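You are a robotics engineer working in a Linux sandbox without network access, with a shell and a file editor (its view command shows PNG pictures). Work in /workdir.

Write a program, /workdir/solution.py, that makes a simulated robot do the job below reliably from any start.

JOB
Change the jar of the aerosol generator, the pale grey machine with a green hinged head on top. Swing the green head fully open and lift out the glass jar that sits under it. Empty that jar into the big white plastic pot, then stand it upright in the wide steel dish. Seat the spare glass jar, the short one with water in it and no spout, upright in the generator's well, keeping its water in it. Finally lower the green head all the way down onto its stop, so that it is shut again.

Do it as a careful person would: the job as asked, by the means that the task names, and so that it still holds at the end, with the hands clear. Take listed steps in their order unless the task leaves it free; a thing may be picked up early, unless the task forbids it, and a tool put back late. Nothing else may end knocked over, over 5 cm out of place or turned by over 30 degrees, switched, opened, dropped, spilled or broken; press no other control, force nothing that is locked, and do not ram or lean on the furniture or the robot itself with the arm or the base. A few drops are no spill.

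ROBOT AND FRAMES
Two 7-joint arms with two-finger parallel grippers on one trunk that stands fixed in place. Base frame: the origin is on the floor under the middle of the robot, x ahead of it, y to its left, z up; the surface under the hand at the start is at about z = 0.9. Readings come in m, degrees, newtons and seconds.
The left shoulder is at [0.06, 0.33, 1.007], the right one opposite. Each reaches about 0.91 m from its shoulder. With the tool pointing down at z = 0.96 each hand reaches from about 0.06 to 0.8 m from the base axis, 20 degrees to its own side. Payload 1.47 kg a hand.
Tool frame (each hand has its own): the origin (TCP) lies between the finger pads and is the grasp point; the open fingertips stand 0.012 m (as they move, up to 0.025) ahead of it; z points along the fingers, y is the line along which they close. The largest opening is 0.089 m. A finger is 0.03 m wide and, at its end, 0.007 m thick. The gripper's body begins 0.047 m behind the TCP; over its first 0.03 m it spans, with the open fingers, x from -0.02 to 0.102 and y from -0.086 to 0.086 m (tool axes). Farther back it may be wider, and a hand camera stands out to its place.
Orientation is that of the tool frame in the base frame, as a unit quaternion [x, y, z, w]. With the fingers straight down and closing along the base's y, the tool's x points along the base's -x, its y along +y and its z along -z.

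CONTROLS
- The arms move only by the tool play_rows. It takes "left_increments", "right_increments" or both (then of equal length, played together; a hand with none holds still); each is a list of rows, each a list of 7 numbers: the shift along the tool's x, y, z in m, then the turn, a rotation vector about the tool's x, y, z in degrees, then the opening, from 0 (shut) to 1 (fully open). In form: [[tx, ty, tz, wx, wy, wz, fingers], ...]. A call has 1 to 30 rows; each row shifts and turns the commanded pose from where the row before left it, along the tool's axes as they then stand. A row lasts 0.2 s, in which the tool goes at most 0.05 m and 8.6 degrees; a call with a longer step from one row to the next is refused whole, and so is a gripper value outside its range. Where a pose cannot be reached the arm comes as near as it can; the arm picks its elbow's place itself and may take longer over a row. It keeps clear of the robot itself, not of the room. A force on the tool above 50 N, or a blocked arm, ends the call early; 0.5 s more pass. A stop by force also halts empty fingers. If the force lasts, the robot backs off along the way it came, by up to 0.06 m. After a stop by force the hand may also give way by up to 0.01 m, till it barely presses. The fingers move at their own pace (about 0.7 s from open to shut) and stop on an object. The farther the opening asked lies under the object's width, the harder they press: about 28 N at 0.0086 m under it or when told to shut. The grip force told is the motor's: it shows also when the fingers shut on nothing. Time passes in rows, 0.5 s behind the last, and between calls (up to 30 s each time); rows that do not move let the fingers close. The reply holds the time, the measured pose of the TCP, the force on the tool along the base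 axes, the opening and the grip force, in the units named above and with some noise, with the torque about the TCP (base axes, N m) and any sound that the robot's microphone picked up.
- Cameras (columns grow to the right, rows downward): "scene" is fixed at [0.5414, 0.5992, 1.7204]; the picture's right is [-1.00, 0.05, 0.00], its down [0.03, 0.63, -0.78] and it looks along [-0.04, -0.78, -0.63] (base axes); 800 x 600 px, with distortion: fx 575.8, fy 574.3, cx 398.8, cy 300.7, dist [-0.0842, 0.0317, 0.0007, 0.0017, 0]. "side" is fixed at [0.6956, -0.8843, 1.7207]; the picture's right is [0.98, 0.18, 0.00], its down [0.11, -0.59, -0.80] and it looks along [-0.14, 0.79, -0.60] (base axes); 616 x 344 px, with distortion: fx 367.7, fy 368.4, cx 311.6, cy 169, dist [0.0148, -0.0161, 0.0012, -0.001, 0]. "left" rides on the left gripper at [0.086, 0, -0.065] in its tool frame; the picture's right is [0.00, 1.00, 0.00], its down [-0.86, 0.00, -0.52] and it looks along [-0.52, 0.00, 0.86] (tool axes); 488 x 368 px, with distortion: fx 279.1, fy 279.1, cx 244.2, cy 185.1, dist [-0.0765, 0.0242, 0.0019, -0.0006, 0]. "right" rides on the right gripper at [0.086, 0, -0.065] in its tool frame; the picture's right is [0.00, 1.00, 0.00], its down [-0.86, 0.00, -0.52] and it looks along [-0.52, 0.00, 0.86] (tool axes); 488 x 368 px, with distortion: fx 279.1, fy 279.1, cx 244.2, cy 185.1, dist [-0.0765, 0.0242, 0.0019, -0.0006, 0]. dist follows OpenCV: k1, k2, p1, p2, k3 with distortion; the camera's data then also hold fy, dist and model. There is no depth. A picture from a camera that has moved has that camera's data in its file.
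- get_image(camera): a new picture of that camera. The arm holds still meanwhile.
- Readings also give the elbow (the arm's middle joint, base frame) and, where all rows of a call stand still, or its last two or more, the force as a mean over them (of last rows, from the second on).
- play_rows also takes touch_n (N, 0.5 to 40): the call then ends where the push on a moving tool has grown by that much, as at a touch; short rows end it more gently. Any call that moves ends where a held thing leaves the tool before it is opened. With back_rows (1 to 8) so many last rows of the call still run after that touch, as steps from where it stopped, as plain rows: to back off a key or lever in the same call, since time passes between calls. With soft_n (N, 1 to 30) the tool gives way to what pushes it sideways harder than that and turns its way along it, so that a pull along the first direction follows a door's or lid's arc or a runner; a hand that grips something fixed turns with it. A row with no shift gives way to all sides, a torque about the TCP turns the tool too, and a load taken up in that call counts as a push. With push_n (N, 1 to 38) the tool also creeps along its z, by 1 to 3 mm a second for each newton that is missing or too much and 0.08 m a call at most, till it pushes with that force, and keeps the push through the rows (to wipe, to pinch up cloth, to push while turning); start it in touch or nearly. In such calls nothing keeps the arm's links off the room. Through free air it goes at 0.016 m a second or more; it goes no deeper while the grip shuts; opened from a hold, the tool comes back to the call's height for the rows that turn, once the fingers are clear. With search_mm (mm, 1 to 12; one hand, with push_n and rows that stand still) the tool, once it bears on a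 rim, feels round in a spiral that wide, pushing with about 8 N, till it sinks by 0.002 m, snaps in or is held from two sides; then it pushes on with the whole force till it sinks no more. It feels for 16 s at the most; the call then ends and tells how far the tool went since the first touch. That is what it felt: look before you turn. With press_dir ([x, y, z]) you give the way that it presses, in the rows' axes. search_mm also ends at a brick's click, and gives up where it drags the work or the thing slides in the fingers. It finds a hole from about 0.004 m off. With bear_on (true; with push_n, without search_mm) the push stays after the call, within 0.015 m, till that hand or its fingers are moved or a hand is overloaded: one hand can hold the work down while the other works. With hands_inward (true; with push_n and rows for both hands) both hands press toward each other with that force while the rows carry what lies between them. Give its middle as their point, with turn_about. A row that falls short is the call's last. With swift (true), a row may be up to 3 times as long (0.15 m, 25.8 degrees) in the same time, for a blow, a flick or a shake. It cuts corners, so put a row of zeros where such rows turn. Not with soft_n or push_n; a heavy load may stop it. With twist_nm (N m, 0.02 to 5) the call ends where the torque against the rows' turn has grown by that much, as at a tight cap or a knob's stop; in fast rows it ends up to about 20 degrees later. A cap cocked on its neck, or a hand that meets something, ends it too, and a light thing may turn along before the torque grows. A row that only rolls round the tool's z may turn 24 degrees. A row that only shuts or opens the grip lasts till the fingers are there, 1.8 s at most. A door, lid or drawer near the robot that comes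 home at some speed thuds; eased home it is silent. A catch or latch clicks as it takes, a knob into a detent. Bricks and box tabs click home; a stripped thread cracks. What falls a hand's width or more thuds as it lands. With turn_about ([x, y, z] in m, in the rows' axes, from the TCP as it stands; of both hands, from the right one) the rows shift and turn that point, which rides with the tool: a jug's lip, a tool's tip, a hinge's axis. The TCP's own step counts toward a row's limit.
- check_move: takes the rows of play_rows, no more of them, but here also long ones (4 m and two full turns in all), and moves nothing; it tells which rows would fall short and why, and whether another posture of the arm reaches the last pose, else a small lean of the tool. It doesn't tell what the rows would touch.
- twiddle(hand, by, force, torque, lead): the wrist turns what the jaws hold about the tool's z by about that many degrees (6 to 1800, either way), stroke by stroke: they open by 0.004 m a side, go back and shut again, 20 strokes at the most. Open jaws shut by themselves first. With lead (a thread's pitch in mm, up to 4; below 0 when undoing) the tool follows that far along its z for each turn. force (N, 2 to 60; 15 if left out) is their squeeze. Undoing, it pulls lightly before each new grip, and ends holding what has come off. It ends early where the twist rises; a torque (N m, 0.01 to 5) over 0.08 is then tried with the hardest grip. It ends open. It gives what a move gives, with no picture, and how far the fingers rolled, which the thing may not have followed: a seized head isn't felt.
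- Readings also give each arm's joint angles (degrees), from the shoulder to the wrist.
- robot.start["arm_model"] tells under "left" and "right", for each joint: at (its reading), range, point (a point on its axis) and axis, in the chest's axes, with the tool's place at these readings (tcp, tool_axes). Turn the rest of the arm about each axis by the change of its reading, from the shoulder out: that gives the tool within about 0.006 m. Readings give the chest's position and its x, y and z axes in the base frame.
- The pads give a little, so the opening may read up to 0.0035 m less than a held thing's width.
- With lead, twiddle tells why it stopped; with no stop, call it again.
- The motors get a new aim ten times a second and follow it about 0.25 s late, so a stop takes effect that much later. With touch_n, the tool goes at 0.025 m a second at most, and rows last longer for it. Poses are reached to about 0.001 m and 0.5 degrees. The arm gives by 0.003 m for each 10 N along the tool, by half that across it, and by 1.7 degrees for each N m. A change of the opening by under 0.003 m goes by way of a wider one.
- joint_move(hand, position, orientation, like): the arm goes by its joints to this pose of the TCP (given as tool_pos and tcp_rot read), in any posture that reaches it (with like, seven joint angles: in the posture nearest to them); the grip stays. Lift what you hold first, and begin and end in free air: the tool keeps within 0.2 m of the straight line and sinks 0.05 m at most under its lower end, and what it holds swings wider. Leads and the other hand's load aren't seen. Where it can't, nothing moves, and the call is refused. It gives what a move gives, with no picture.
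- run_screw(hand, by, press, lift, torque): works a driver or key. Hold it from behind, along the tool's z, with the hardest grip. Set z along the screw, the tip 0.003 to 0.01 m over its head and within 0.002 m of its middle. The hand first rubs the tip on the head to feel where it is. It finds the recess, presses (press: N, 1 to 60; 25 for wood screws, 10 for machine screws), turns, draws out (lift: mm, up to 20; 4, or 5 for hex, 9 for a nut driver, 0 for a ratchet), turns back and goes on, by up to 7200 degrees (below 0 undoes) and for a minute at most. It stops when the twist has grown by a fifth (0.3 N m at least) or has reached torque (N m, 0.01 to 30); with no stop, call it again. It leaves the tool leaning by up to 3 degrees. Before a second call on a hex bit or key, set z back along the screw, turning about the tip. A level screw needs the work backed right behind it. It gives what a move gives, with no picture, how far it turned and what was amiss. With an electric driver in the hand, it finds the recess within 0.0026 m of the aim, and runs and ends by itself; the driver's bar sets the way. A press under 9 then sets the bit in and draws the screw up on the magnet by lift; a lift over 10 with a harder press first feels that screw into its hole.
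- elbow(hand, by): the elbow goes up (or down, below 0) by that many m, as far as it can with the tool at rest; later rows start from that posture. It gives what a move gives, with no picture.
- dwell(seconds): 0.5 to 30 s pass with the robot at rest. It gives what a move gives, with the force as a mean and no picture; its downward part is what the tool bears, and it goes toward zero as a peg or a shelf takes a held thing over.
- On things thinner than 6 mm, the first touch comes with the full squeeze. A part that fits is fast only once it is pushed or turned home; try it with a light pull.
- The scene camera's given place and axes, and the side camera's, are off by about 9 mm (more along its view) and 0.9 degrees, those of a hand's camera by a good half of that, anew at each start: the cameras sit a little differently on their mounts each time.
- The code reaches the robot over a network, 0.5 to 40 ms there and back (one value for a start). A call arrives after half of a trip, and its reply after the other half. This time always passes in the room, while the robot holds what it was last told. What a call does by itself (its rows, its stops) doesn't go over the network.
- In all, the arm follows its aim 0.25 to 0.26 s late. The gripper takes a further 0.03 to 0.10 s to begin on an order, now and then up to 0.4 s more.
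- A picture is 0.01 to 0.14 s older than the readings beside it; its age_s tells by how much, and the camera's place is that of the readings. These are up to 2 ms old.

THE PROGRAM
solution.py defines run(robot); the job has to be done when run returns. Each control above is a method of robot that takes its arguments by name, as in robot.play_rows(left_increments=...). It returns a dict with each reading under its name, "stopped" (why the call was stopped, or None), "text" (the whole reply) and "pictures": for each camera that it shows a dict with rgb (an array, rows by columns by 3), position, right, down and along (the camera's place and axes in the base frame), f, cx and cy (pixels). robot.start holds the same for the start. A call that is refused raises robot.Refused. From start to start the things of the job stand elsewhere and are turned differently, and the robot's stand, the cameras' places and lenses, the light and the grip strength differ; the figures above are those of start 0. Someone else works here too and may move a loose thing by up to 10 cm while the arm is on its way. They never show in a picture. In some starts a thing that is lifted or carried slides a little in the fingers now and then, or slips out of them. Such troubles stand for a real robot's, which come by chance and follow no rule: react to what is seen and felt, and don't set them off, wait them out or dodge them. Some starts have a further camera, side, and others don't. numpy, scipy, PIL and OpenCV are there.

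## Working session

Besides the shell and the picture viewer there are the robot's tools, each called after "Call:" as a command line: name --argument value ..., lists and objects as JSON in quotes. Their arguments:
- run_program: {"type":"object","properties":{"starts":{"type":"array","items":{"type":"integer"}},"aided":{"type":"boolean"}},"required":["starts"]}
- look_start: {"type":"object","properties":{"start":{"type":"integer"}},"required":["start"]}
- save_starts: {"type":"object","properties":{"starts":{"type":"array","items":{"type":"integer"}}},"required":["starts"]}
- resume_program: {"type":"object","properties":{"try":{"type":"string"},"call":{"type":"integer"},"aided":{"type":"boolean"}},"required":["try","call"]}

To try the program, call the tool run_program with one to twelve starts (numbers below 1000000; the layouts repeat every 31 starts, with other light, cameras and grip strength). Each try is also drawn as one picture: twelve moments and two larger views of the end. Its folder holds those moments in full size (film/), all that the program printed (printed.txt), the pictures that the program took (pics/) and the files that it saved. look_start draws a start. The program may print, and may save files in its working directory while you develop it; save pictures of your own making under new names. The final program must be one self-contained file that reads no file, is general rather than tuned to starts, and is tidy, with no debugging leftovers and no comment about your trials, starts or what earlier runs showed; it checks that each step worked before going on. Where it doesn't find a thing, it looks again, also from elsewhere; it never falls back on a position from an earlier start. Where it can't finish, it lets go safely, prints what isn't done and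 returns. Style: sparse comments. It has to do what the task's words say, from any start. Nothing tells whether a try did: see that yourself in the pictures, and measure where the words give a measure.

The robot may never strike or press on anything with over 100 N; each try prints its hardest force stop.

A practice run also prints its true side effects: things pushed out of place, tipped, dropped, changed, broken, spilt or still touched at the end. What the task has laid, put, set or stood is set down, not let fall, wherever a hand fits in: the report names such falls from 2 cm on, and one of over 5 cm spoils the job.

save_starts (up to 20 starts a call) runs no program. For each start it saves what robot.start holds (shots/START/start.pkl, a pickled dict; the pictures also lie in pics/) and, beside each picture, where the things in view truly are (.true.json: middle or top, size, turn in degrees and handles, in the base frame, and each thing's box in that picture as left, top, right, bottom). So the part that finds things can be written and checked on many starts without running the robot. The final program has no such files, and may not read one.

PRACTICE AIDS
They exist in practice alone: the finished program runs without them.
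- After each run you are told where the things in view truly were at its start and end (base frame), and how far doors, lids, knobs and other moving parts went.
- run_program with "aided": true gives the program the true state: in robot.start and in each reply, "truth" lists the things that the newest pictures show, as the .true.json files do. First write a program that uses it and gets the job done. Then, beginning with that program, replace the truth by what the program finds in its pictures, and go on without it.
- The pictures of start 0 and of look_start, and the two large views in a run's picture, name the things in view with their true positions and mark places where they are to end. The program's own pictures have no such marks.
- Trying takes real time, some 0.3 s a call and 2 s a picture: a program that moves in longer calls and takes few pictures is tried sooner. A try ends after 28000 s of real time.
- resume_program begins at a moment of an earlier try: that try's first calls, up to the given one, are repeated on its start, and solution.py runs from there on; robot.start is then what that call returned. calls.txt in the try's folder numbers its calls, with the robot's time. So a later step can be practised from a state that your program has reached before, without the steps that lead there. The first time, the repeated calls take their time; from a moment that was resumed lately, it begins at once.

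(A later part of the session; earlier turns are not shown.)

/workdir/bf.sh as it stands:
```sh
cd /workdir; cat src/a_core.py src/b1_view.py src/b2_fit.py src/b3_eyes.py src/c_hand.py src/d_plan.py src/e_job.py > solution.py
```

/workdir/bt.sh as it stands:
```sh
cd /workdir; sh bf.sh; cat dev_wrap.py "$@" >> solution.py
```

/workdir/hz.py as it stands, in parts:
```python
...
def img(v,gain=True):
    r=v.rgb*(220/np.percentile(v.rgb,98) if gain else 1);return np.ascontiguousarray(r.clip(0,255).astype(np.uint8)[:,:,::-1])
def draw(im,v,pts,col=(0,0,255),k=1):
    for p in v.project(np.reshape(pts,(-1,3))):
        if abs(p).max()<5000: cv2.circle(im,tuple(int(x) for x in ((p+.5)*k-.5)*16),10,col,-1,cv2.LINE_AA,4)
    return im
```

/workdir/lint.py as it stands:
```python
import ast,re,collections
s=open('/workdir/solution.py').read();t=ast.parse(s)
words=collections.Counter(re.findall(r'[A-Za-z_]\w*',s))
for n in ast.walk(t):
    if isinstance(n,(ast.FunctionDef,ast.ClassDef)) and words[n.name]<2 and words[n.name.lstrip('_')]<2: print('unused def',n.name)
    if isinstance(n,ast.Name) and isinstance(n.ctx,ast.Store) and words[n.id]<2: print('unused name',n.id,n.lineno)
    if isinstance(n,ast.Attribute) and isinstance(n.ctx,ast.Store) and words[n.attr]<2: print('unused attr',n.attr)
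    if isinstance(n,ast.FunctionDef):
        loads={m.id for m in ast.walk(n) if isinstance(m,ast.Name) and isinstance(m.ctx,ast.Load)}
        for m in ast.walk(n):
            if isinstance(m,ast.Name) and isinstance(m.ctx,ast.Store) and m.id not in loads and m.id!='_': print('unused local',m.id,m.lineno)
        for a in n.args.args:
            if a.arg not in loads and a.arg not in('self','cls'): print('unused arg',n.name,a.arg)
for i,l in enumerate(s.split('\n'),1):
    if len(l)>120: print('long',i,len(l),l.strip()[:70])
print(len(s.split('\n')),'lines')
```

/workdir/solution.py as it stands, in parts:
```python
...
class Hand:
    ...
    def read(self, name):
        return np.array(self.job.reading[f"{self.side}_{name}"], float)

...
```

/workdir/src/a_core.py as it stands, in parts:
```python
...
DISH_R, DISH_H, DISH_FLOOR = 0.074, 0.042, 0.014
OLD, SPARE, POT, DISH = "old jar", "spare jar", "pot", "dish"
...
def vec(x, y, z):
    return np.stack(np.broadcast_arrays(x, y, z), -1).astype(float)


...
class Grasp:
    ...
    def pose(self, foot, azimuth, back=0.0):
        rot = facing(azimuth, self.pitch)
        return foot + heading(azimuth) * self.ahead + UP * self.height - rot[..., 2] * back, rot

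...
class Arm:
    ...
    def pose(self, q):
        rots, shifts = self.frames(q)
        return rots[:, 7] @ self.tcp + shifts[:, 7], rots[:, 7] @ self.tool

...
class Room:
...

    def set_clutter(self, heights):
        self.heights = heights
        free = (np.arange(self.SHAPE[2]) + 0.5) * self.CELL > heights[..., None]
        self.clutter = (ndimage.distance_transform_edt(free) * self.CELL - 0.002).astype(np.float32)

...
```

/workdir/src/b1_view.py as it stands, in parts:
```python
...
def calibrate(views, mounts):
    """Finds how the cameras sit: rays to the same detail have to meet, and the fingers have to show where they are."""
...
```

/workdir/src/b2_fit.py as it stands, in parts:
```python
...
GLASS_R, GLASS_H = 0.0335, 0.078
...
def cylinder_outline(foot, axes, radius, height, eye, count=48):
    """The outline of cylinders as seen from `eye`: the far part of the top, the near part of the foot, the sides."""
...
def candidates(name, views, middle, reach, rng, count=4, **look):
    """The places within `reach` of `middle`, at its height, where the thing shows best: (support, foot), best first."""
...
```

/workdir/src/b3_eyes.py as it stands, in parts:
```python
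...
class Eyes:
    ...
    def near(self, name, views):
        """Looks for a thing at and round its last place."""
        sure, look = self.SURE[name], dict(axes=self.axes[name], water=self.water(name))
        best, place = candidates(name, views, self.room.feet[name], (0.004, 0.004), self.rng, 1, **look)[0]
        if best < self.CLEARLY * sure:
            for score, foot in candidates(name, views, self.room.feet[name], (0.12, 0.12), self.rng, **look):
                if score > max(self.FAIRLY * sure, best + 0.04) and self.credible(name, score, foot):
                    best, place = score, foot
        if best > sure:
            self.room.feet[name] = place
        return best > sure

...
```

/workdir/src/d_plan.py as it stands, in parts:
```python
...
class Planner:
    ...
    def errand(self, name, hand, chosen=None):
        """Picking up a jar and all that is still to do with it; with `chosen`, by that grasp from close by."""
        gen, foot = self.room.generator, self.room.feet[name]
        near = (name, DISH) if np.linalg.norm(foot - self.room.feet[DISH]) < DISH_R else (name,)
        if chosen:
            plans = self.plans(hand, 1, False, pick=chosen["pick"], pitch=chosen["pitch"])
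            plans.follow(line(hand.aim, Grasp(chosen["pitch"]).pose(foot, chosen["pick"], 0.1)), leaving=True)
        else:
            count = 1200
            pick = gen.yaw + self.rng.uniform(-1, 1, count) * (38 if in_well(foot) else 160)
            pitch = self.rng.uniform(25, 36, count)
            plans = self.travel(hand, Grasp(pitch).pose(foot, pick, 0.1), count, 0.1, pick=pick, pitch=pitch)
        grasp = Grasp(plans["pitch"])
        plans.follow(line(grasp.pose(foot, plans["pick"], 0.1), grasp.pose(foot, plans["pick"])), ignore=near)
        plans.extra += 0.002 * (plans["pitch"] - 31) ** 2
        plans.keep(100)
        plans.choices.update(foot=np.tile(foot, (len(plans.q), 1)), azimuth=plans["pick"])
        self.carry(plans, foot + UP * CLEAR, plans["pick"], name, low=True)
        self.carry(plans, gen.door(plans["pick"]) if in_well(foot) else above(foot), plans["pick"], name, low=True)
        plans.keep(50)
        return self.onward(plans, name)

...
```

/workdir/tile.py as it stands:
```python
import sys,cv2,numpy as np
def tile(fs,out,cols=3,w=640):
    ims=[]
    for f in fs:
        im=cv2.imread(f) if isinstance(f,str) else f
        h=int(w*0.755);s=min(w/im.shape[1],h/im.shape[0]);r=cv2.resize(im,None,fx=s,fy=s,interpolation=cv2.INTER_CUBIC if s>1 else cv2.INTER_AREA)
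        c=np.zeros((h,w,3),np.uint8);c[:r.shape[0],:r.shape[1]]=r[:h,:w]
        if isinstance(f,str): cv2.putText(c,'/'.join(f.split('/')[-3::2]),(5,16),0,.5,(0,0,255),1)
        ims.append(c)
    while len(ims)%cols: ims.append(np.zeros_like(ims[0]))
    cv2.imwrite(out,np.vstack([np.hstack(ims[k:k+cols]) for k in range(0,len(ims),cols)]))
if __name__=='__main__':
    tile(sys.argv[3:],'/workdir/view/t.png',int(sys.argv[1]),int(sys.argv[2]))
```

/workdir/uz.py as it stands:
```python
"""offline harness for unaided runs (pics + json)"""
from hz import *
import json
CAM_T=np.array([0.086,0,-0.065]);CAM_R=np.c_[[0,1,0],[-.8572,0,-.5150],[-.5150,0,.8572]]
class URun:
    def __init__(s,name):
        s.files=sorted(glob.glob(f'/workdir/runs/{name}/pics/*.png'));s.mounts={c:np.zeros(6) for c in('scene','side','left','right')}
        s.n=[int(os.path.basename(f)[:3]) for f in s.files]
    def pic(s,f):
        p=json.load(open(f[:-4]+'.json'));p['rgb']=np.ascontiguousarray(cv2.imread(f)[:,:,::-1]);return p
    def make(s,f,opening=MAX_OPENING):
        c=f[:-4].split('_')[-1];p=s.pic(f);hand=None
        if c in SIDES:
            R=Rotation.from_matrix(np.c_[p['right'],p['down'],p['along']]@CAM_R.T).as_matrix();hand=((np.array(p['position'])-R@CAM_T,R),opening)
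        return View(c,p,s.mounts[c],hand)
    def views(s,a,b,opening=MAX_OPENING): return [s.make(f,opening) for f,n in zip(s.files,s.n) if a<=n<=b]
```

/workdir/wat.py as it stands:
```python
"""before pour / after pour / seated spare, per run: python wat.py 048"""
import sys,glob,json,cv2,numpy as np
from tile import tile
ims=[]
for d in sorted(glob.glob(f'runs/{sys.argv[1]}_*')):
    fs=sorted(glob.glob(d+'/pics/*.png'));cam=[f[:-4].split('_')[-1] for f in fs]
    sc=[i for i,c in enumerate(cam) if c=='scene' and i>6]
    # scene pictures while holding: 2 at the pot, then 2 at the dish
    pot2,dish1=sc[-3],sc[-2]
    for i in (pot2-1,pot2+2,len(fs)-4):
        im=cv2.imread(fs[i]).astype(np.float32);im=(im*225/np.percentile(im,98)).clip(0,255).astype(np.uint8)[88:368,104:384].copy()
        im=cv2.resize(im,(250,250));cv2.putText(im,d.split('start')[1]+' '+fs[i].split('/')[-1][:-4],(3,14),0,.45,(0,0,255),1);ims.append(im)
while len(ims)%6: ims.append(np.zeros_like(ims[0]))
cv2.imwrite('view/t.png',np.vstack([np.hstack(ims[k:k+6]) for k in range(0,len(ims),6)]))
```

View /workdir/view/t.png

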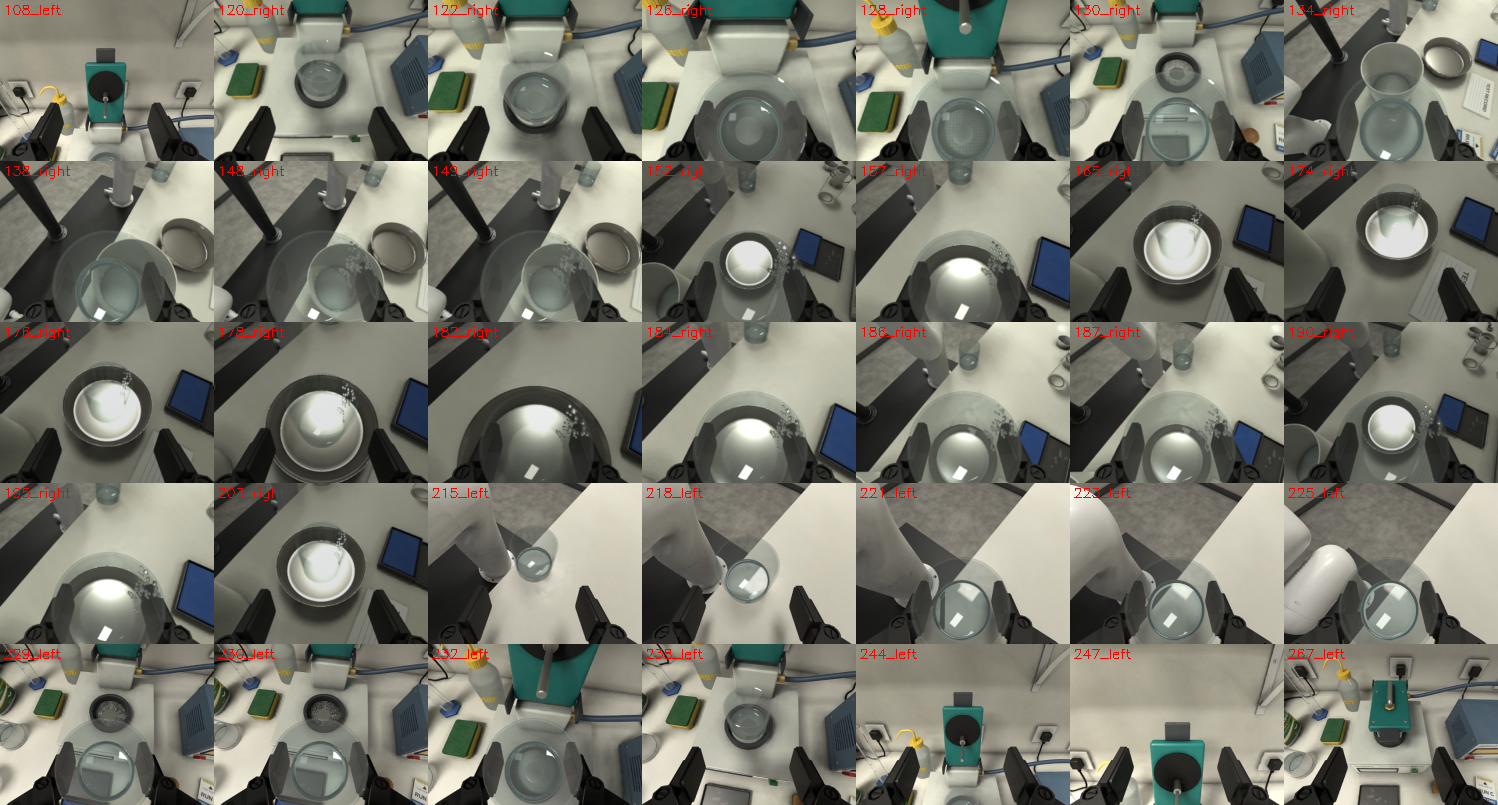

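View /workdir/view/w.png

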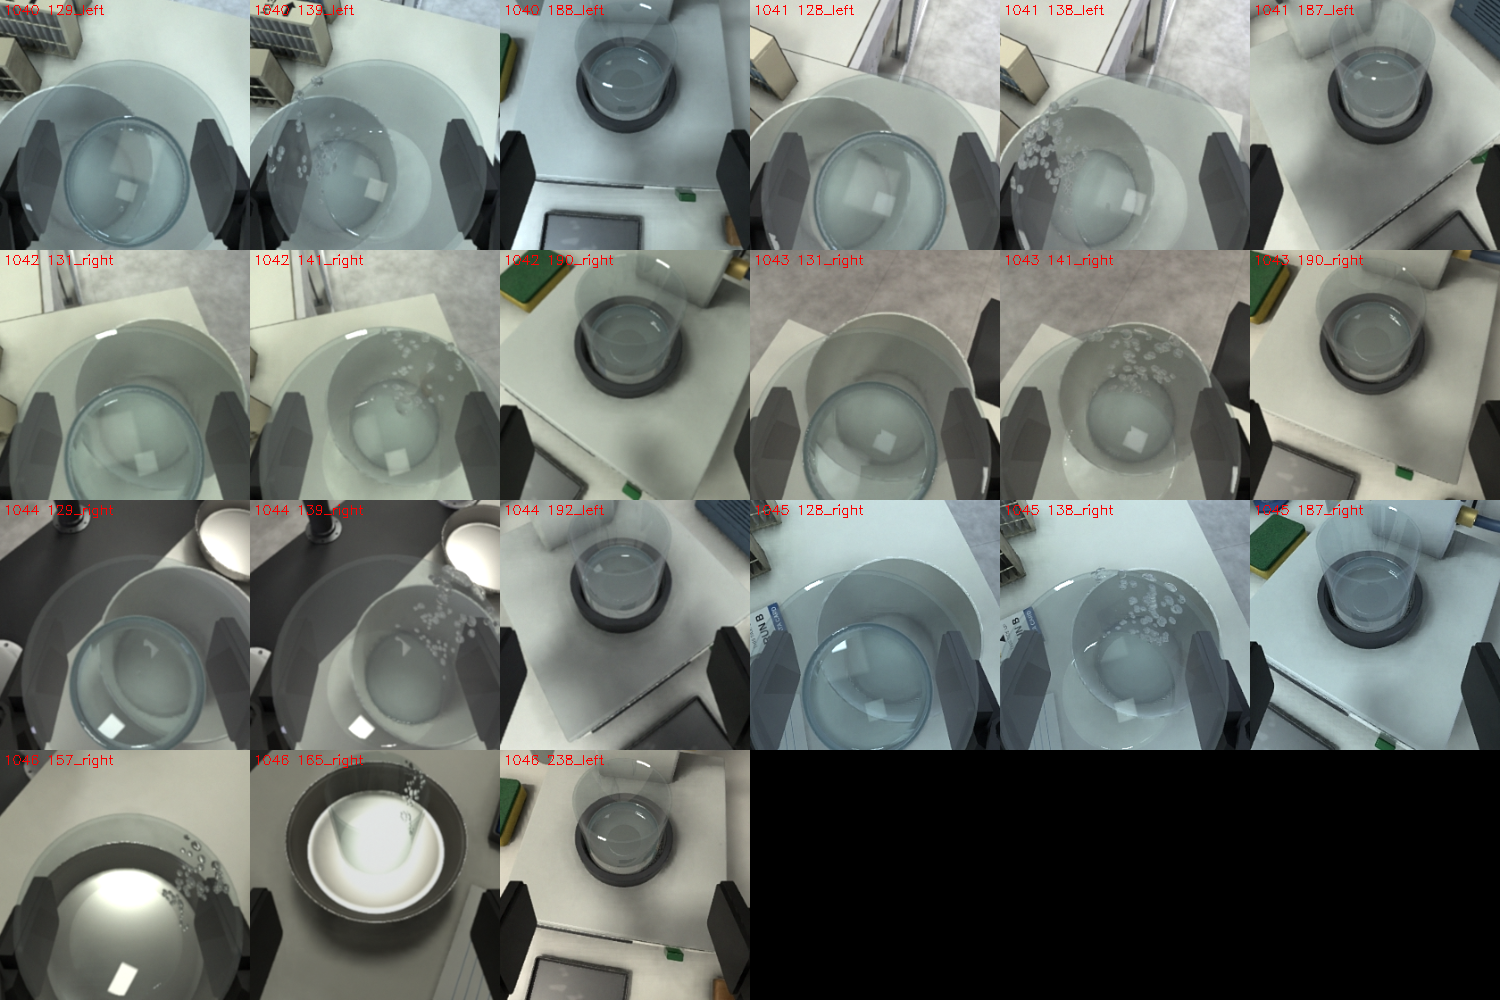

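```bash
cd /workdir; cat > t_1046.py <<'E'
from uz import *
U=URun('051_start1046');V=U.views(0,69);calibrate(V,U.mounts)
rng=np.random.default_rng(0);true=vec(.349,.076,.914);ims=[]
for n in (165,174,176,178,203):
    v=U.views(n,n)
    a=candidates(OLD,v,true,(.004,.004),rng,1,water=None)[0]
    W=candidates(OLD,v,true,(.12,.12),rng,water=None)
    print(n,'at place %.2f'%a[0],((a[1]-true)*1e3).round(0)[:2],'| wide',[('%.2f'%s,((f-true)*1e3).round(0)[:2].tolist()) for s,f in W])
    if n in(165,174,203):
        im=cv2.resize(img(v[0]),None,fx=2,fy=2);eye=v[0].pose()[0]
        draw(im,v[0],cylinder_outline(a[1],np.eye(3),GLASS_R,GLASS_H,eye)[:,0],(0,255,0),2)
        far=[f for s,f in W if np.linalg.norm(f-true)>.02][0]
        draw(im,v[0],cylinder_outline(far,np.eye(3),GLASS_R,GLASS_H,eye)[:,0],(0,0,255),2);ims.append(im[100:700,290:790])
cv2.imwrite('view/t.png',np.hstack(ims))
E
python t_1046.py; cat t_dry.py | head -40
```

```text
165 at place 0.44 [-3.  2.] | wide [('0.64', [10.0, -38.0]), ('0.44', [-3.0, 2.0]), ('0.36', [104.0, 37.0]), ('0.28', [125.0, 99.0])]
174 at place 0.78 [-2.  1.] | wide [('0.78', [-2.0, 1.0]), ('0.44', [17.0, -48.0]), ('0.33', [128.0, 92.0]), ('0.22', [122.0, -89.0])]
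176 at place 0.72 [-2.  1.] | wide [('0.52', [13.0, -35.0]), ('0.34', [127.0, 92.0]), ('0.29', [90.0, 43.0]), ('0.25', [134.0, -63.0])]
178 at place 0.80 [-1.  1.] | wide [('0.80', [-1.0, 1.0]), ('0.39', [127.0, 94.0]), ('0.19', [-4.0, -109.0]), ('0.16', [103.0, -32.0])]
203 at place 0.54 [-3.  3.] | wide [('0.55', [10.0, -32.0]), ('0.37', [107.0, 40.0]), ('0.34', [127.0, 92.0]), ('0.18', [122.0, -58.0])]
"""dry jar in the dish: score variants"""
from uz import *
cv2.setNumThreads(1)
W=[0,0]
def support(name, views, feet, slack, axes=np.eye(3), water=None):
    count = 24 if slack > 0.003 else 48
    results = []
    for view in views:
        eye = view.pose()[0]
        pixels = slack * view.lens[0, 0] / np.median(np.linalg.norm(feet + UP * 0.04 - eye, axis=-1))
        blur = float(np.clip(np.round(pixels * 2) / 2, 1.0, 8.0))
        c=cylinder_outline(feet, axes, GLASS_R, GLASS_H, eye, count);s,seen=view.glass_inside(c, blur)
        s=s+W[0]*view.edge_along(c,blur)[0]
        if W[1]: e,n=view.edge_along(placed(circle(GLASS_R,GLASS_H,count),feet,axes),blur);s=s+W[1]*(e*n).mean(-1,keepdims=True)
        results.append((s,seen))
    return pooled(results, 0.25)
import hz;hz.support=support
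VAR=[(0,0),(.5,0),(1,0),(0,1),(.5,.5)];rng=np.random.default_rng(0);out=[]
def cases():
    U=URun('041_start1018');calibrate(U.views(13,68)+U.views(0,0),U.mounts);f=np.array([.378,-.125,.914])
    yield '1018',U.views(156,156),f,'close'
    yield '1018',U.views(163,212),f,'survey'
    yield '1018',U.views(13,68),f,'absent'
    for r in [r for r in RUNS if int(r[:3])>=22 and r[:3] not in('032','040')]:
        R=Run(r);ii=[i for i in R.idx('handle.look_for_jar.find') if R.L[i]['emptied'] and R.L[i]['jar']==OLD and .91<R.foot(i,OLD)[2]<.92]
        if not ii: continue
        f=R.foot(ii[0],OLD);yield r,[R.view(ii[0])],f,'close'
        later=[i for i in R.idx('look_round') if i>ii[0]][:10]
        if later: yield r,[R.view(i) for i in later],f,'survey'
        yield r,[R.view(i) for i in R.idx('look_round')[:10]],f,'absent'
for r,V,f,kind in cases():
    for w in VAR:
        W[:]=w;a,p=candidates(OLD,V,f,(.004,.004),rng,1)[0]
        b=max([s for s,q in candidates(OLD,V,f,(.12,.12),rng) if np.linalg.norm(q-f)>.012]+[0]) if kind=='close' else 0
        out.append((r,kind,w,a,b,np.linalg.norm(p-f)*1e3))
pickle.dump(out,open('view/dry.pkl','wb'));S={}
for o in out: S.setdefault(o[1:3],[]).append(o)
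for k,v in sorted(S.items()):
    a=np.array([x[3:] for x in v]);print(k,len(v),'score min %.2f p5 %.2f med %.2f max %.2f | false max %.2f p90 %.2f | margin min %.2f | err max %.1f'%(a[:,0].min(),np.percentile(a[:,0],5),np.median(a[:,0]),a[:,0].max(),a[:,1].max(),np.percentile(a[:,1],90),(a[:,0]-a[:,1]).min(),a[:,2].max()))
```

View /workdir/view/t.png

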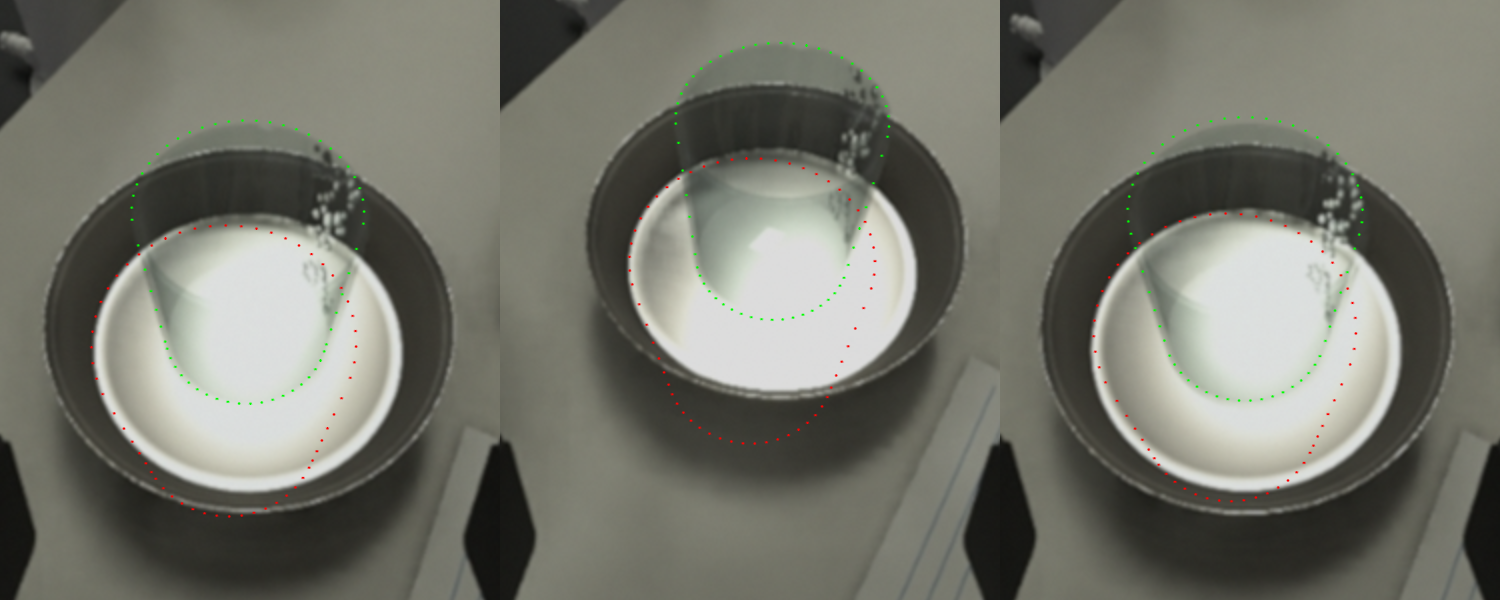

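```bash
cd /workdir && cp solution.py sol_run051.py && python - <<'E'
def sub(p,old,new):
    s=open(p).read();assert s.count(old)==1,(p,old);open(p,'w').write(s.replace(old,new))
sub('src/a_core.py',"""    def set_clutter(self, heights):
""","""    def in_dish(self, name):
        return name not in (POT, DISH) and np.linalg.norm(self.feet[name] - self.feet[DISH]) < DISH_R

    def set_clutter(self, heights):
""")
sub('src/d_plan.py',"""(name, DISH) if np.linalg.norm(foot - self.room.feet[DISH]) < DISH_R else (name,)""","""(name, DISH) if self.room.in_dish(name) else (name,)""")
sub('src/b3_eyes.py','''        """Looks for a thing at and round its last place."""
''','''        """Looks for a thing at and round its last place; not round it in the dish, whose edges resemble a jar's."""
''')
sub('src/b3_eyes.py',"""        if best < self.CLEARLY * sure:
""","""        if best < self.CLEARLY * sure and not self.room.in_dish(name):
""")
E
sh bf.sh; python lint.py; awk 'length>120' solution.py | wc -l; diff sol_run051.py solution.py; sh bt.sh
```

```text
unused def __getitem__
unused def _glare
1772 lines
0
299a300,302
>     def in_dish(self, name):
>         return name not in (POT, DISH) and np.linalg.norm(self.feet[name] - self.feet[DISH]) < DISH_R
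> 
1048c1051
<         """Looks for a thing at and round its last place."""
---
>         """Looks for a thing at and round its last place; not round it in the dish, whose edges resemble a jar's."""
1051c1054
<         if best < self.CLEARLY * sure:
---
>         if best < self.CLEARLY * sure and not self.room.in_dish(name):
1293c1296
<         near = (name, DISH) if np.linalg.norm(foot - self.room.feet[DISH]) < DISH_R else (name,)
---
>         near = (name, DISH) if self.room.in_dish(name) else (name,)
```

Call:
run_program --starts '[1046,131]' --aided true

```text
start 1046: the program ran to its end; ended at 415 s after 201 calls; force stops 0; side effects: none; picture: runs/052_start1046/film.png
truly, at the start (base frame, m): generator head middle [0.724, 0.16, 1.091], turned to -0.0 degrees (shut 0.0, open 100.0); generator jar middle [0.705, 0.16, 1.039], turned -90.0 degrees; waste water pot middle [0.245, -0.093, 0.965], turned 31.0 degrees; steel parts dish middle [0.348, 0.076, 0.921], turned 180.0 degrees; spare jar middle [0.203, 0.349, 0.939], turned -155.0 degrees; well of the generator top [0.705, 0.16, 1.0], turned -90.0 degrees; absolute filter middle [0.495, -0.31, 0.95], turned -86.0 degrees; coarse filter middle [0.515, -0.405, 0.95], turned -99.0 degrees; clogged filter middle [0.52, -0.22, 0.95], turned -77.0 degrees; memory card middle [0.48, -0.13, 0.902], turned -78.0 degrees; fan speed dial middle [0.648, -0.212, 0.962], turned to -120.0 degrees (shut -120.0, open 120.0)
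truly, at the end (base frame, m): generator head middle [0.724, 0.16, 1.091], turned to -0.0 degrees (shut 0.0, open 100.0); generator jar middle [0.348, 0.075, 0.953], turned 23.0 degrees; waste water pot middle [0.245, -0.093, 0.965], turned 31.0 degrees; steel parts dish middle [0.348, 0.076, 0.921], turned -180.0 degrees; spare jar middle [0.704, 0.159, 1.039], turned -78.0 degrees; well of the generator top [0.705, 0.16, 1.0], turned -90.0 degrees
truly, parts that move: generator head turns from 0 (shut) to 100 (open) degrees: -0 at the start, -0 to 100 on the way, -0 at the end; fan speed dial turns from -120 (shut) to 120 (open) degrees: -120 at the start, -120 to -120 on the way, -120 at the end; cleaner spray trigger turns from 0 (shut) to 20 (open) degrees: -0 at the start, -0 to -0 on the way, -0 at the end; generator switch turns from -12 (shut) to 12 (open) degrees: -12 at the start, -12 to -12 on the way, -12 at the end; fan switch turns from -12 (shut) to 12 (open) degrees: -12 at the start, -12 to -12 on the way, -12 at the end; lab balance tare button slides from 0 (shut) to 2 (open) mm: -0 at the start, -0 to -0 on the way, -0 at the end; lab balance side door slides from 0 (shut) to 108 (open) mm: 0 at the start, 0 to 0 on the way, 0 at the end; top drawer slides from 0 (shut) to 475 (open) mm: 0 at the start, 0 to 0 on the way, 0 at the end
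  UNWIND 193 1.1 [0.0, 0.0, 0.2, 0.0] 
cpu 88 pics 46

start 131: the program ran to its end; ended at 354 s after 189 calls; force stops 0; side effects: none; picture: runs/052_start131/film.png
truly, at the start (base frame, m): generator head middle [0.724, 0.26, 1.091], turned to -0.0 degrees (shut 0.0, open 100.0); generator jar middle [0.705, 0.26, 1.039], turned -90.0 degrees; waste water pot middle [0.327, -0.134, 0.965], turned -167.0 degrees; steel parts dish middle [0.286, 0.111, 0.921], turned -134.0 degrees; spare jar middle [0.292, 0.392, 0.939], turned 150.0 degrees; well of the generator top [0.705, 0.26, 1.0], turned -90.0 degrees; coarse filter middle [0.515, -0.305, 0.95], turned -99.0 degrees; absolute filter middle [0.495, -0.21, 0.95], turned -86.0 degrees; clogged filter middle [0.52, -0.12, 0.95], turned -77.0 degrees
truly, at the end (base frame, m): generator head middle [0.724, 0.26, 1.091], turned to -0.0 degrees (shut 0.0, open 100.0); generator jar middle [0.285, 0.11, 0.953], turned -177.0 degrees; waste water pot middle [0.327, -0.134, 0.965], turned -167.0 degrees; steel parts dish middle [0.286, 0.111, 0.921], turned -134.0 degrees; spare jar middle [0.706, 0.26, 1.039], turned -153.0 degrees; well of the generator top [0.705, 0.26, 1.0], turned -90.0 degrees
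truly, parts that move: generator head turns from 0 (shut) to 100 (open) degrees: -0 at the start, -0 to 100 on the way, -0 at the end; cleaner spray trigger turns from 0 (shut) to 20 (open) degrees: -0 at the start, -0 to -0 on the way, -0 at the end; generator switch turns from -12 (shut) to 12 (open) degrees: -12 at the start, -12 to -12 on the way, -12 at the end; fan speed dial turns from -120 (shut) to 120 (open) degrees: -120 at the start, -120 to -120 on the way, -120 at the end; fan switch turns from -12 (shut) to 12 (open) degrees: -12 at the start, -12 to -12 on the way, -12 at the end; lab balance tare button slides from 0 (shut) to 2 (open) mm: -0 at the start, -0 to -0 on the way, -0 at the end
  lower 127 4.5 mm
  find 130 old jar True [-3.6, 0.2, 0.0]
cpu 71 pics 46
```

```bash
cd /workdir; sh bf.sh; grep -c -E "Spy|truth|pickle" solution.py; md5sum solution.py
```

```text
0
588cea42836155be25496f3ad611c36d  solution.py
```

Call:
run_program --starts '[1047,1048,1049,1050,1051,1053,1054,1077]'

```text
start 1047: the program ran to its end; ended at 401 s after 193 calls; force stops 0; side effects: none; picture: runs/053_start1047/film.png
truly, at the start (base frame, m): generator head middle [0.724, 0.16, 1.091], turned to -0.0 degrees (shut 0.0, open 100.0); generator jar middle [0.705, 0.16, 1.039], turned -90.0 degrees; waste water pot middle [0.321, -0.145, 0.965], turned -5.0 degrees; steel parts dish middle [0.253, 0.121, 0.921], turned -164.0 degrees; spare jar middle [0.277, 0.443, 0.939], turned -29.0 degrees; well of the generator top [0.705, 0.16, 1.0], turned -90.0 degrees; absolute filter middle [0.495, -0.31, 0.95], turned -86.0 degrees; coarse filter middle [0.515, -0.405, 0.95], turned -99.0 degrees; clogged filter middle [0.52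, -0.22, 0.95], turned -77.0 degrees; memory card middle [0.48, -0.13, 0.902], turned -78.0 degrees; fan speed dial middle [0.648, -0.212, 0.962], turned to -120.0 degrees (shut -120.0, open 120.0)
truly, at the end (base frame, m): generator head middle [0.724, 0.16, 1.091], turned to -0.0 degrees (shut 0.0, open 100.0); generator jar middle [0.252, 0.122, 0.953], turned 118.0 degrees; waste water pot middle [0.321, -0.145, 0.965], turned -5.0 degrees; steel parts dish middle [0.253, 0.121, 0.921], turned -164.0 degrees; spare jar middle [0.704, 0.16, 1.039], turned 15.0 degrees; well of the generator top [0.705, 0.16, 1.0], turned -90.0 degrees
truly, parts that move: generator head turns from 0 (shut) to 100 (open) degrees: -0 at the start, -0 to 100 on the way, -0 at the end; fan speed dial turns from -120 (shut) to 120 (open) degrees: -120 at the start, -120 to -120 on the way, -120 at the end; cleaner spray trigger turns from 0 (shut) to 20 (open) degrees: -0 at the start, -0 to -0 on the way, -0 at the end; lab balance side door slides from 0 (shut) to 108 (open) mm: 0 at the start, 0 to 0 on the way, 0 at the end; generator switch turns from -12 (shut) to 12 (open) degrees: -12 at the start, -12 to -12 on the way, -12 at the end; fan switch turns from -12 (shut) to 12 (open) degrees: -12 at the start, -12 to -12 on the way, -12 at the end

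start 1048: the program ran to its end; ended at 410 s after 202 calls; force stops 0; side effects: none; picture: runs/053_start1048/film.png
truly, at the start (base frame, m): generator head middle [0.774, 0.16, 1.091], turned to -0.0 degrees (shut 0.0, open 100.0); generator jar middle [0.755, 0.16, 1.039], turned -90.0 degrees; waste water pot middle [0.353, -0.121, 0.965], turned 66.0 degrees; steel parts dish middle [0.3, 0.178, 0.921], turned -78.0 degrees; spare jar middle [0.542, 0.295, 0.939], turned -2.0 degrees; well of the generator top [0.755, 0.16, 1.0], turned -90.0 degrees; absolute filter middle [0.545, -0.31, 0.95], turned -86.0 degrees; coarse filter middle [0.565, -0.405, 0.95], turned -99.0 degrees; clogged filter middle [0.57, -0.22, 0.95], turned -77.0 degrees; memory card middle [0.53, -0.13, 0.902], turned -78.0 degrees
truly, at the end (base frame, m): generator head middle [0.774, 0.16, 1.091], turned to -0.0 degrees (shut 0.0, open 100.0); generator jar middle [0.298, 0.181, 0.953], turned 121.0 degrees; waste water pot middle [0.353, -0.121, 0.965], turned 66.0 degrees; steel parts dish middle [0.3, 0.178, 0.921], turned -78.0 degrees; spare jar middle [0.756, 0.16, 1.039], turned -20.0 degrees; well of the generator top [0.755, 0.16, 1.0], turned -90.0 degrees
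truly, parts that move: generator head turns from 0 (shut) to 100 (open) degrees: -0 at the start, -0 to 100 on the way, -0 at the end; cleaner spray trigger turns from 0 (shut) to 20 (open) degrees: -0 at the start, -0 to -0 on the way, -0 at the end; generator switch turns from -12 (shut) to 12 (open) degrees: -12 at the start, -12 to -12 on the way, -12 at the end; fan speed dial turns from -120 (shut) to 120 (open) degrees: -120 at the start, -120 to -120 on the way, -120 at the end; fan switch turns from -12 (shut) to 12 (open) degrees: -12 at the start, -12 to -12 on the way, -12 at the end

start 1049: the program ran to its end; ended at 407 s after 194 calls; force stops 0; side effects: none; picture: runs/053_start1049/film.png
truly, at the start (base frame, m): generator head middle [0.774, 0.01, 1.091], turned to -0.0 degrees (shut 0.0, open 100.0); generator jar middle [0.755, 0.01, 1.039], turned -90.0 degrees; waste water pot middle [0.354, -0.469, 0.965], turned -67.0 degrees; steel parts dish middle [0.379, -0.125, 0.921], turned 162.0 degrees; spare jar middle [0.258, 0.168, 0.939], turned -38.0 degrees; well of the generator top [0.755, 0.01, 1.0], turned -90.0 degrees
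truly, at the end (base frame, m): generator head middle [0.774, 0.01, 1.091], turned to -0.0 degrees (shut 0.0, open 100.0); generator jar middle [0.379, -0.125, 0.953], turned -150.0 degrees; waste water pot middle [0.354, -0.469, 0.965], turned -67.0 degrees; steel parts dish middle [0.379, -0.125, 0.921], turned 162.0 degrees; spare jar middle [0.755, 0.01, 1.039], turned -121.0 degrees; well of the generator top [0.755, 0.01, 1.0], turned -90.0 degrees
truly, parts that move: generator head turns from 0 (shut) to 100 (open) degrees: -0 at the start, -0 to 100 on the way, -0 at the end; cleaner spray trigger turns from 0 (shut) to 20 (open) degrees: -0 at the start, -0 to -0 on the way, -0 at the end; generator switch turns from -12 (shut) to 12 (open) degrees: -12 at the start, -12 to -12 on the way, -12 at the end; fan speed dial turns from -120 (shut) to 120 (open) degrees: -120 at the start, -120 to -120 on the way, -120 at the end; fan switch turns from -12 (shut) to 12 (open) degrees: -12 at the start, -12 to -12 on the way, -12 at the end; lab balance side door slides from 0 (shut) to 108 (open) mm: 0 at the start, 0 to 0 on the way, 0 at the end; lab balance tare button slides from 0 (shut) to 2 (open) mm: -0 at the start, -0 to -0 on the way, -0 at the end

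start 1050: the program ran to its end; ended at 378 s after 189 calls; force stops 0; side effects: none; picture: runs/053_start1050/film.png
truly, at the start (base frame, m): generator head middle [0.824, 0.11, 1.091], turned to -0.0 degrees (shut 0.0, open 100.0); generator jar middle [0.805, 0.11, 1.039], turned -90.0 degrees; waste water pot middle [0.454, -0.123, 0.965], turned 97.0 degrees; steel parts dish middle [0.359, 0.063, 0.921], turned 164.0 degrees; spare jar middle [0.465, 0.301, 0.939], turned -19.0 degrees; well of the generator top [0.805, 0.11, 1.0], turned -90.0 degrees; absolute filter middle [0.595, -0.36, 0.95], turned -86.0 degrees; clogged filter middle [0.62, -0.27, 0.95], turned -77.0 degrees; coarse filter middle [0.615, -0.455, 0.95], turned -99.0 degrees; memory card middle [0.58, -0.18, 0.902], turned -78.0 degrees
truly, at the end (base frame, m): generator head middle [0.824, 0.11, 1.091], turned to -0.0 degrees (shut 0.0, open 100.0); generator jar middle [0.361, 0.066, 0.953], turned 167.0 degrees; waste water pot middle [0.454, -0.123, 0.965], turned 97.0 degrees; steel parts dish middle [0.359, 0.063, 0.921], turned 164.0 degrees; spare jar middle [0.805, 0.108, 1.039], turned 24.0 degrees; well of the generator top [0.805, 0.11, 1.0], turned -90.0 degrees
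truly, parts that move: generator head turns from 0 (shut) to 100 (open) degrees: -0 at the start, -0 to 100 on the way, -0 at the end; cleaner spray trigger turns from 0 (shut) to 20 (open) degrees: -0 at the start, -0 to -0 on the way, -0 at the end; generator switch turns from -12 (shut) to 12 (open) degrees: -12 at the start, -12 to -12 on the way, -12 at the end; fan speed dial turns from -120 (shut) to 120 (open) degrees: -120 at the start, -120 to -120 on the way, -120 at the end; fan switch turns from -12 (shut) to 12 (open) degrees: -12 at the start, -12 to -12 on the way, -12 at the end; second drawer slides from 0 (shut) to 475 (open) mm: 0 at the start, 0 to 0 on the way, 0 at the end; lab balance tare button slides from 0 (shut) to 2 (open) mm: -0 at the start, -0 to -0 on the way, -0 at the end

start 1051: the program ran to its end; ended at 380 s after 189 calls; force stops 0; side effects: none; picture: runs/053_start1051/film.png
truly, at the start (base frame, m): generator head middle [0.774, 0.11, 1.091], turned to -0.0 degrees (shut 0.0, open 100.0); generator jar middle [0.755, 0.11, 1.039], turned -90.0 degrees; waste water pot middle [0.334, -0.128, 0.965], turned -136.0 degrees; steel parts dish middle [0.345, 0.079, 0.921], turned -3.0 degrees; spare jar middle [0.419, 0.49, 0.939], turned -79.0 degrees; well of the generator top [0.755, 0.11, 1.0], turned -90.0 degrees; absolute filter middle [0.545, -0.36, 0.95], turned -86.0 degrees; clogged filter middle [0.57, -0.27, 0.95], turned -77.0 degrees; coarse filter middle [0.565, -0.455, 0.95], turned -99.0 degrees; memory card middle [0.53, -0.18, 0.902], turned -78.0 degrees
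truly, at the end (base frame, m): generator head middle [0.774, 0.11, 1.091], turned to -0.0 degrees (shut 0.0, open 100.0); generator jar middle [0.343, 0.079, 0.953], turned 148.0 degrees; waste water pot middle [0.334, -0.128, 0.965], turned -135.0 degrees; steel parts dish middle [0.345, 0.079, 0.921], turned -3.0 degrees; spare jar middle [0.756, 0.109, 1.039], turned -56.0 degrees; well of the generator top [0.755, 0.11, 1.0], turned -90.0 degrees
truly, parts that move: generator head turns from 0 (shut) to 100 (open) degrees: -0 at the start, -0 to 100 on the way, -0 at the end; cleaner spray trigger turns from 0 (shut) to 20 (open) degrees: -0 at the start, -0 to -0 on the way, -0 at the end; generator switch turns from -12 (shut) to 12 (open) degrees: -12 at the start, -12 to -12 on the way, -12 at the end; fan speed dial turns from -120 (shut) to 120 (open) degrees: -120 at the start, -120 to -120 on the way, -120 at the end; fan switch turns from -12 (shut) to 12 (open) degrees: -12 at the start, -12 to -12 on the way, -12 at the end; lab balance tare button slides from 0 (shut) to 2 (open) mm: -0 at the start, -0 to -0 on the way, -0 at the end; lab oven heat dial turns from 0 (shut) to 270 (open) degrees: 0 at the start, 0 to 0 on the way, 0 at the end; lab balance side door slides from 0 (shut) to 108 (open) mm: 0 at the start, 0 to 0 on the way, 0 at the end

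start 1053: the program ran to its end; ended at 371 s after 194 calls; force stops 0; side effects: none; picture: runs/053_start1053/film.png
truly, at the start (base frame, m): generator head middle [0.774, 0.21, 1.091], turned to -0.0 degrees (shut 0.0, open 100.0); generator jar middle [0.755, 0.21, 1.039], turned -90.0 degrees; waste water pot middle [0.278, -0.082, 0.965], turned 97.0 degrees; steel parts dish middle [0.297, 0.162, 0.921], turned 117.0 degrees; spare jar middle [0.39, 0.369, 0.939], turned -93.0 degrees; well of the generator top [0.755, 0.21, 1.0], turned -90.0 degrees; absolute filter middle [0.545, -0.26, 0.95], turned -86.0 degrees; coarse filter middle [0.565, -0.355, 0.95], turned -99.0 degrees; clogged filter middle [0.57, -0.17, 0.95], turned -77.0 degrees
truly, at the end (base frame, m): generator head middle [0.774, 0.21, 1.091], turned to -0.0 degrees (shut 0.0, open 100.0); generator jar middle [0.301, 0.161, 0.953], turned -164.0 degrees; waste water pot middle [0.278, -0.082, 0.965], turned 97.0 degrees; steel parts dish middle [0.297, 0.162, 0.921], turned 117.0 degrees; spare jar middle [0.755, 0.209, 1.039], turned -41.0 degrees; well of the generator top [0.755, 0.21, 1.0], turned -90.0 degrees
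truly, parts that move: generator head turns from 0 (shut) to 100 (open) degrees: -0 at the start, -0 to 100 on the way, -0 at the end; cleaner spray trigger turns from 0 (shut) to 20 (open) degrees: -0 at the start, -0 to -0 on the way, -0 at the end; generator switch turns from -12 (shut) to 12 (open) degrees: -12 at the start, -12 to -12 on the way, -12 at the end; fan speed dial turns from -120 (shut) to 120 (open) degrees: -120 at the start, -120 to -120 on the way, -120 at the end; fan switch turns from -12 (shut) to 12 (open) degrees: -12 at the start, -12 to -12 on the way, -12 at the end; lab balance tare button slides from 0 (shut) to 2 (open) mm: -0 at the start, -0 to -0 on the way, -0 at the end

start 1054: the program ran to its end; ended at 32 s after 15 calls; force stops 0; side effects: none; picture: runs/053_start1054/film.png
truly, at the start (base frame, m): generator head middle [0.774, -0.09, 1.091], turned to -0.0 degrees (shut 0.0, open 100.0); generator jar middle [0.755, -0.09, 1.039], turned -90.0 degrees; waste water pot middle [0.399, -0.399, 0.965], turned -18.0 degrees; steel parts dish middle [0.34, -0.035, 0.921], turned 130.0 degrees; spare jar middle [0.45, 0.122, 0.939], turned -6.0 degrees; well of the generator top [0.755, -0.09, 1.0], turned -90.0 degrees
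truly, at the end (base frame, m): generator head middle [0.774, -0.09, 1.091], turned to -0.0 degrees (shut 0.0, open 100.0); generator jar middle [0.755, -0.09, 1.039], turned -90.0 degrees; waste water pot middle [0.399, -0.399, 0.965], turned -18.0 degrees; steel parts dish middle [0.34, -0.035, 0.921], turned 130.0 degrees; spare jar middle [0.45, 0.122, 0.939], turned -6.0 degrees; well of the generator top [0.755, -0.09, 1.0], turned -90.0 degrees; beaker middle [0.55, 0.2, 0.947], turned -90.0 degrees
truly, parts that move: generator head turns from 0 (shut) to 100 (open) degrees: -0 at the start, -0 to -0 on the way, -0 at the end; lab oven door turns from 0 (shut) to 110 (open) degrees: 0 at the start, 0 to 0 on the way, 0 at the end; lab oven heat dial turns from 0 (shut) to 270 (open) degrees: 0 at the start, 0 to 0 on the way, 0 at the end
Held up: no free way for the left arm.
Held up: no free way for the left arm.
Held up: no free way for the left arm.
Not done: open the head; empty the old jar and stand it in the dish; seat the spare jar; shut the head.

start 1077: the program ran to its end; ended at 427 s after 205 calls; force stops 0; side effects: none; picture: runs/053_start1077/film.png
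truly, at the start (base frame, m): generator head middle [0.724, 0.16, 1.091], turned to -0.0 degrees (shut 0.0, open 100.0); generator jar middle [0.705, 0.16, 1.039], turned -90.0 degrees; waste water pot middle [0.245, -0.093, 0.965], turned 31.0 degrees; steel parts dish middle [0.348, 0.076, 0.921], turned 180.0 degrees; spare jar middle [0.203, 0.349, 0.939], turned -155.0 degrees; well of the generator top [0.705, 0.16, 1.0], turned -90.0 degrees; absolute filter middle [0.495, -0.31, 0.95], turned -86.0 degrees; coarse filter middle [0.515, -0.405, 0.95], turned -99.0 degrees; clogged filter middle [0.52, -0.22, 0.95], turned -77.0 degrees; memory card middle [0.48, -0.13, 0.902], turned -78.0 degrees; fan speed dial middle [0.648, -0.212, 0.962], turned to -120.0 degrees (shut -120.0, open 120.0)
truly, at the end (base frame, m): generator head middle [0.724, 0.16, 1.091], turned to -0.0 degrees (shut 0.0, open 100.0); generator jar middle [0.35, 0.075, 0.953], turned 4.0 degrees; waste water pot middle [0.245, -0.093, 0.965], turned 31.0 degrees; steel parts dish middle [0.348, 0.076, 0.921], turned -180.0 degrees; spare jar middle [0.706, 0.16, 1.039], turned -86.0 degrees; well of the generator top [0.705, 0.16, 1.0], turned -90.0 degrees
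truly, parts that move: generator head turns from 0 (shut) to 100 (open) degrees: -0 at the start, -0 to 100 on the way, -0 at the end; fan speed dial turns from -120 (shut) to 120 (open) degrees: -120 at the start, -120 to -120 on the way, -120 at the end; cleaner spray trigger turns from 0 (shut) to 20 (open) degrees: -0 at the start, -0 to -0 on the way, -0 at the end; generator switch turns from -12 (shut) to 12 (open) degrees: -12 at the start, -12 to -12 on the way, -12 at the end; fan switch turns from -12 (shut) to 12 (open) degrees: -12 at the start, -12 to -12 on the way, -12 at the end; lab balance side door slides from 0 (shut) to 108 (open) mm: 0 at the start, 0 to 0 on the way, 0 at the end
```

```bash
cd /workdir; cat runs/053_start1054/calls.txt | tr '\n' '|'; ls runs/053_start1054/pics; grep -n "def run" -A3 dev_wrap.py | head
```

```text
1 5.0 s play_rows|2 5.8 s elbow|3 10.7 s play_rows|4 11.6 s elbow|5 15.7 s play_rows|6 16.5 s elbow|7 21.9 s play_rows|8 23.0 s elbow|9 23.0 s get_image|10 23.1 s get_image|11 26.7 s play_rows|12 27.6 s elbow|13 29.7 s play_rows|14 32.1 s elbow|15 32.1 s get_image|000_left.json
000_left.png
000_right.json
000_right.png
000_scene.json
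000_scene.png
000_side.json
000_side.png
012_scene.json
012_scene.png
013_side.json
013_side.png
019_left.json
019_left.png
86:def run(robot):
87-    s=Spy(robot);t=time.process_time()
88-    try: _run(s)
89-    finally:
```

Call:
save_starts --starts '[1054]'

```text
shots/1054: start.pkl, pics/000_scene.true.json, pics/000_right.true.json, pics/000_left.true.json, pics/000_side.true.json
```

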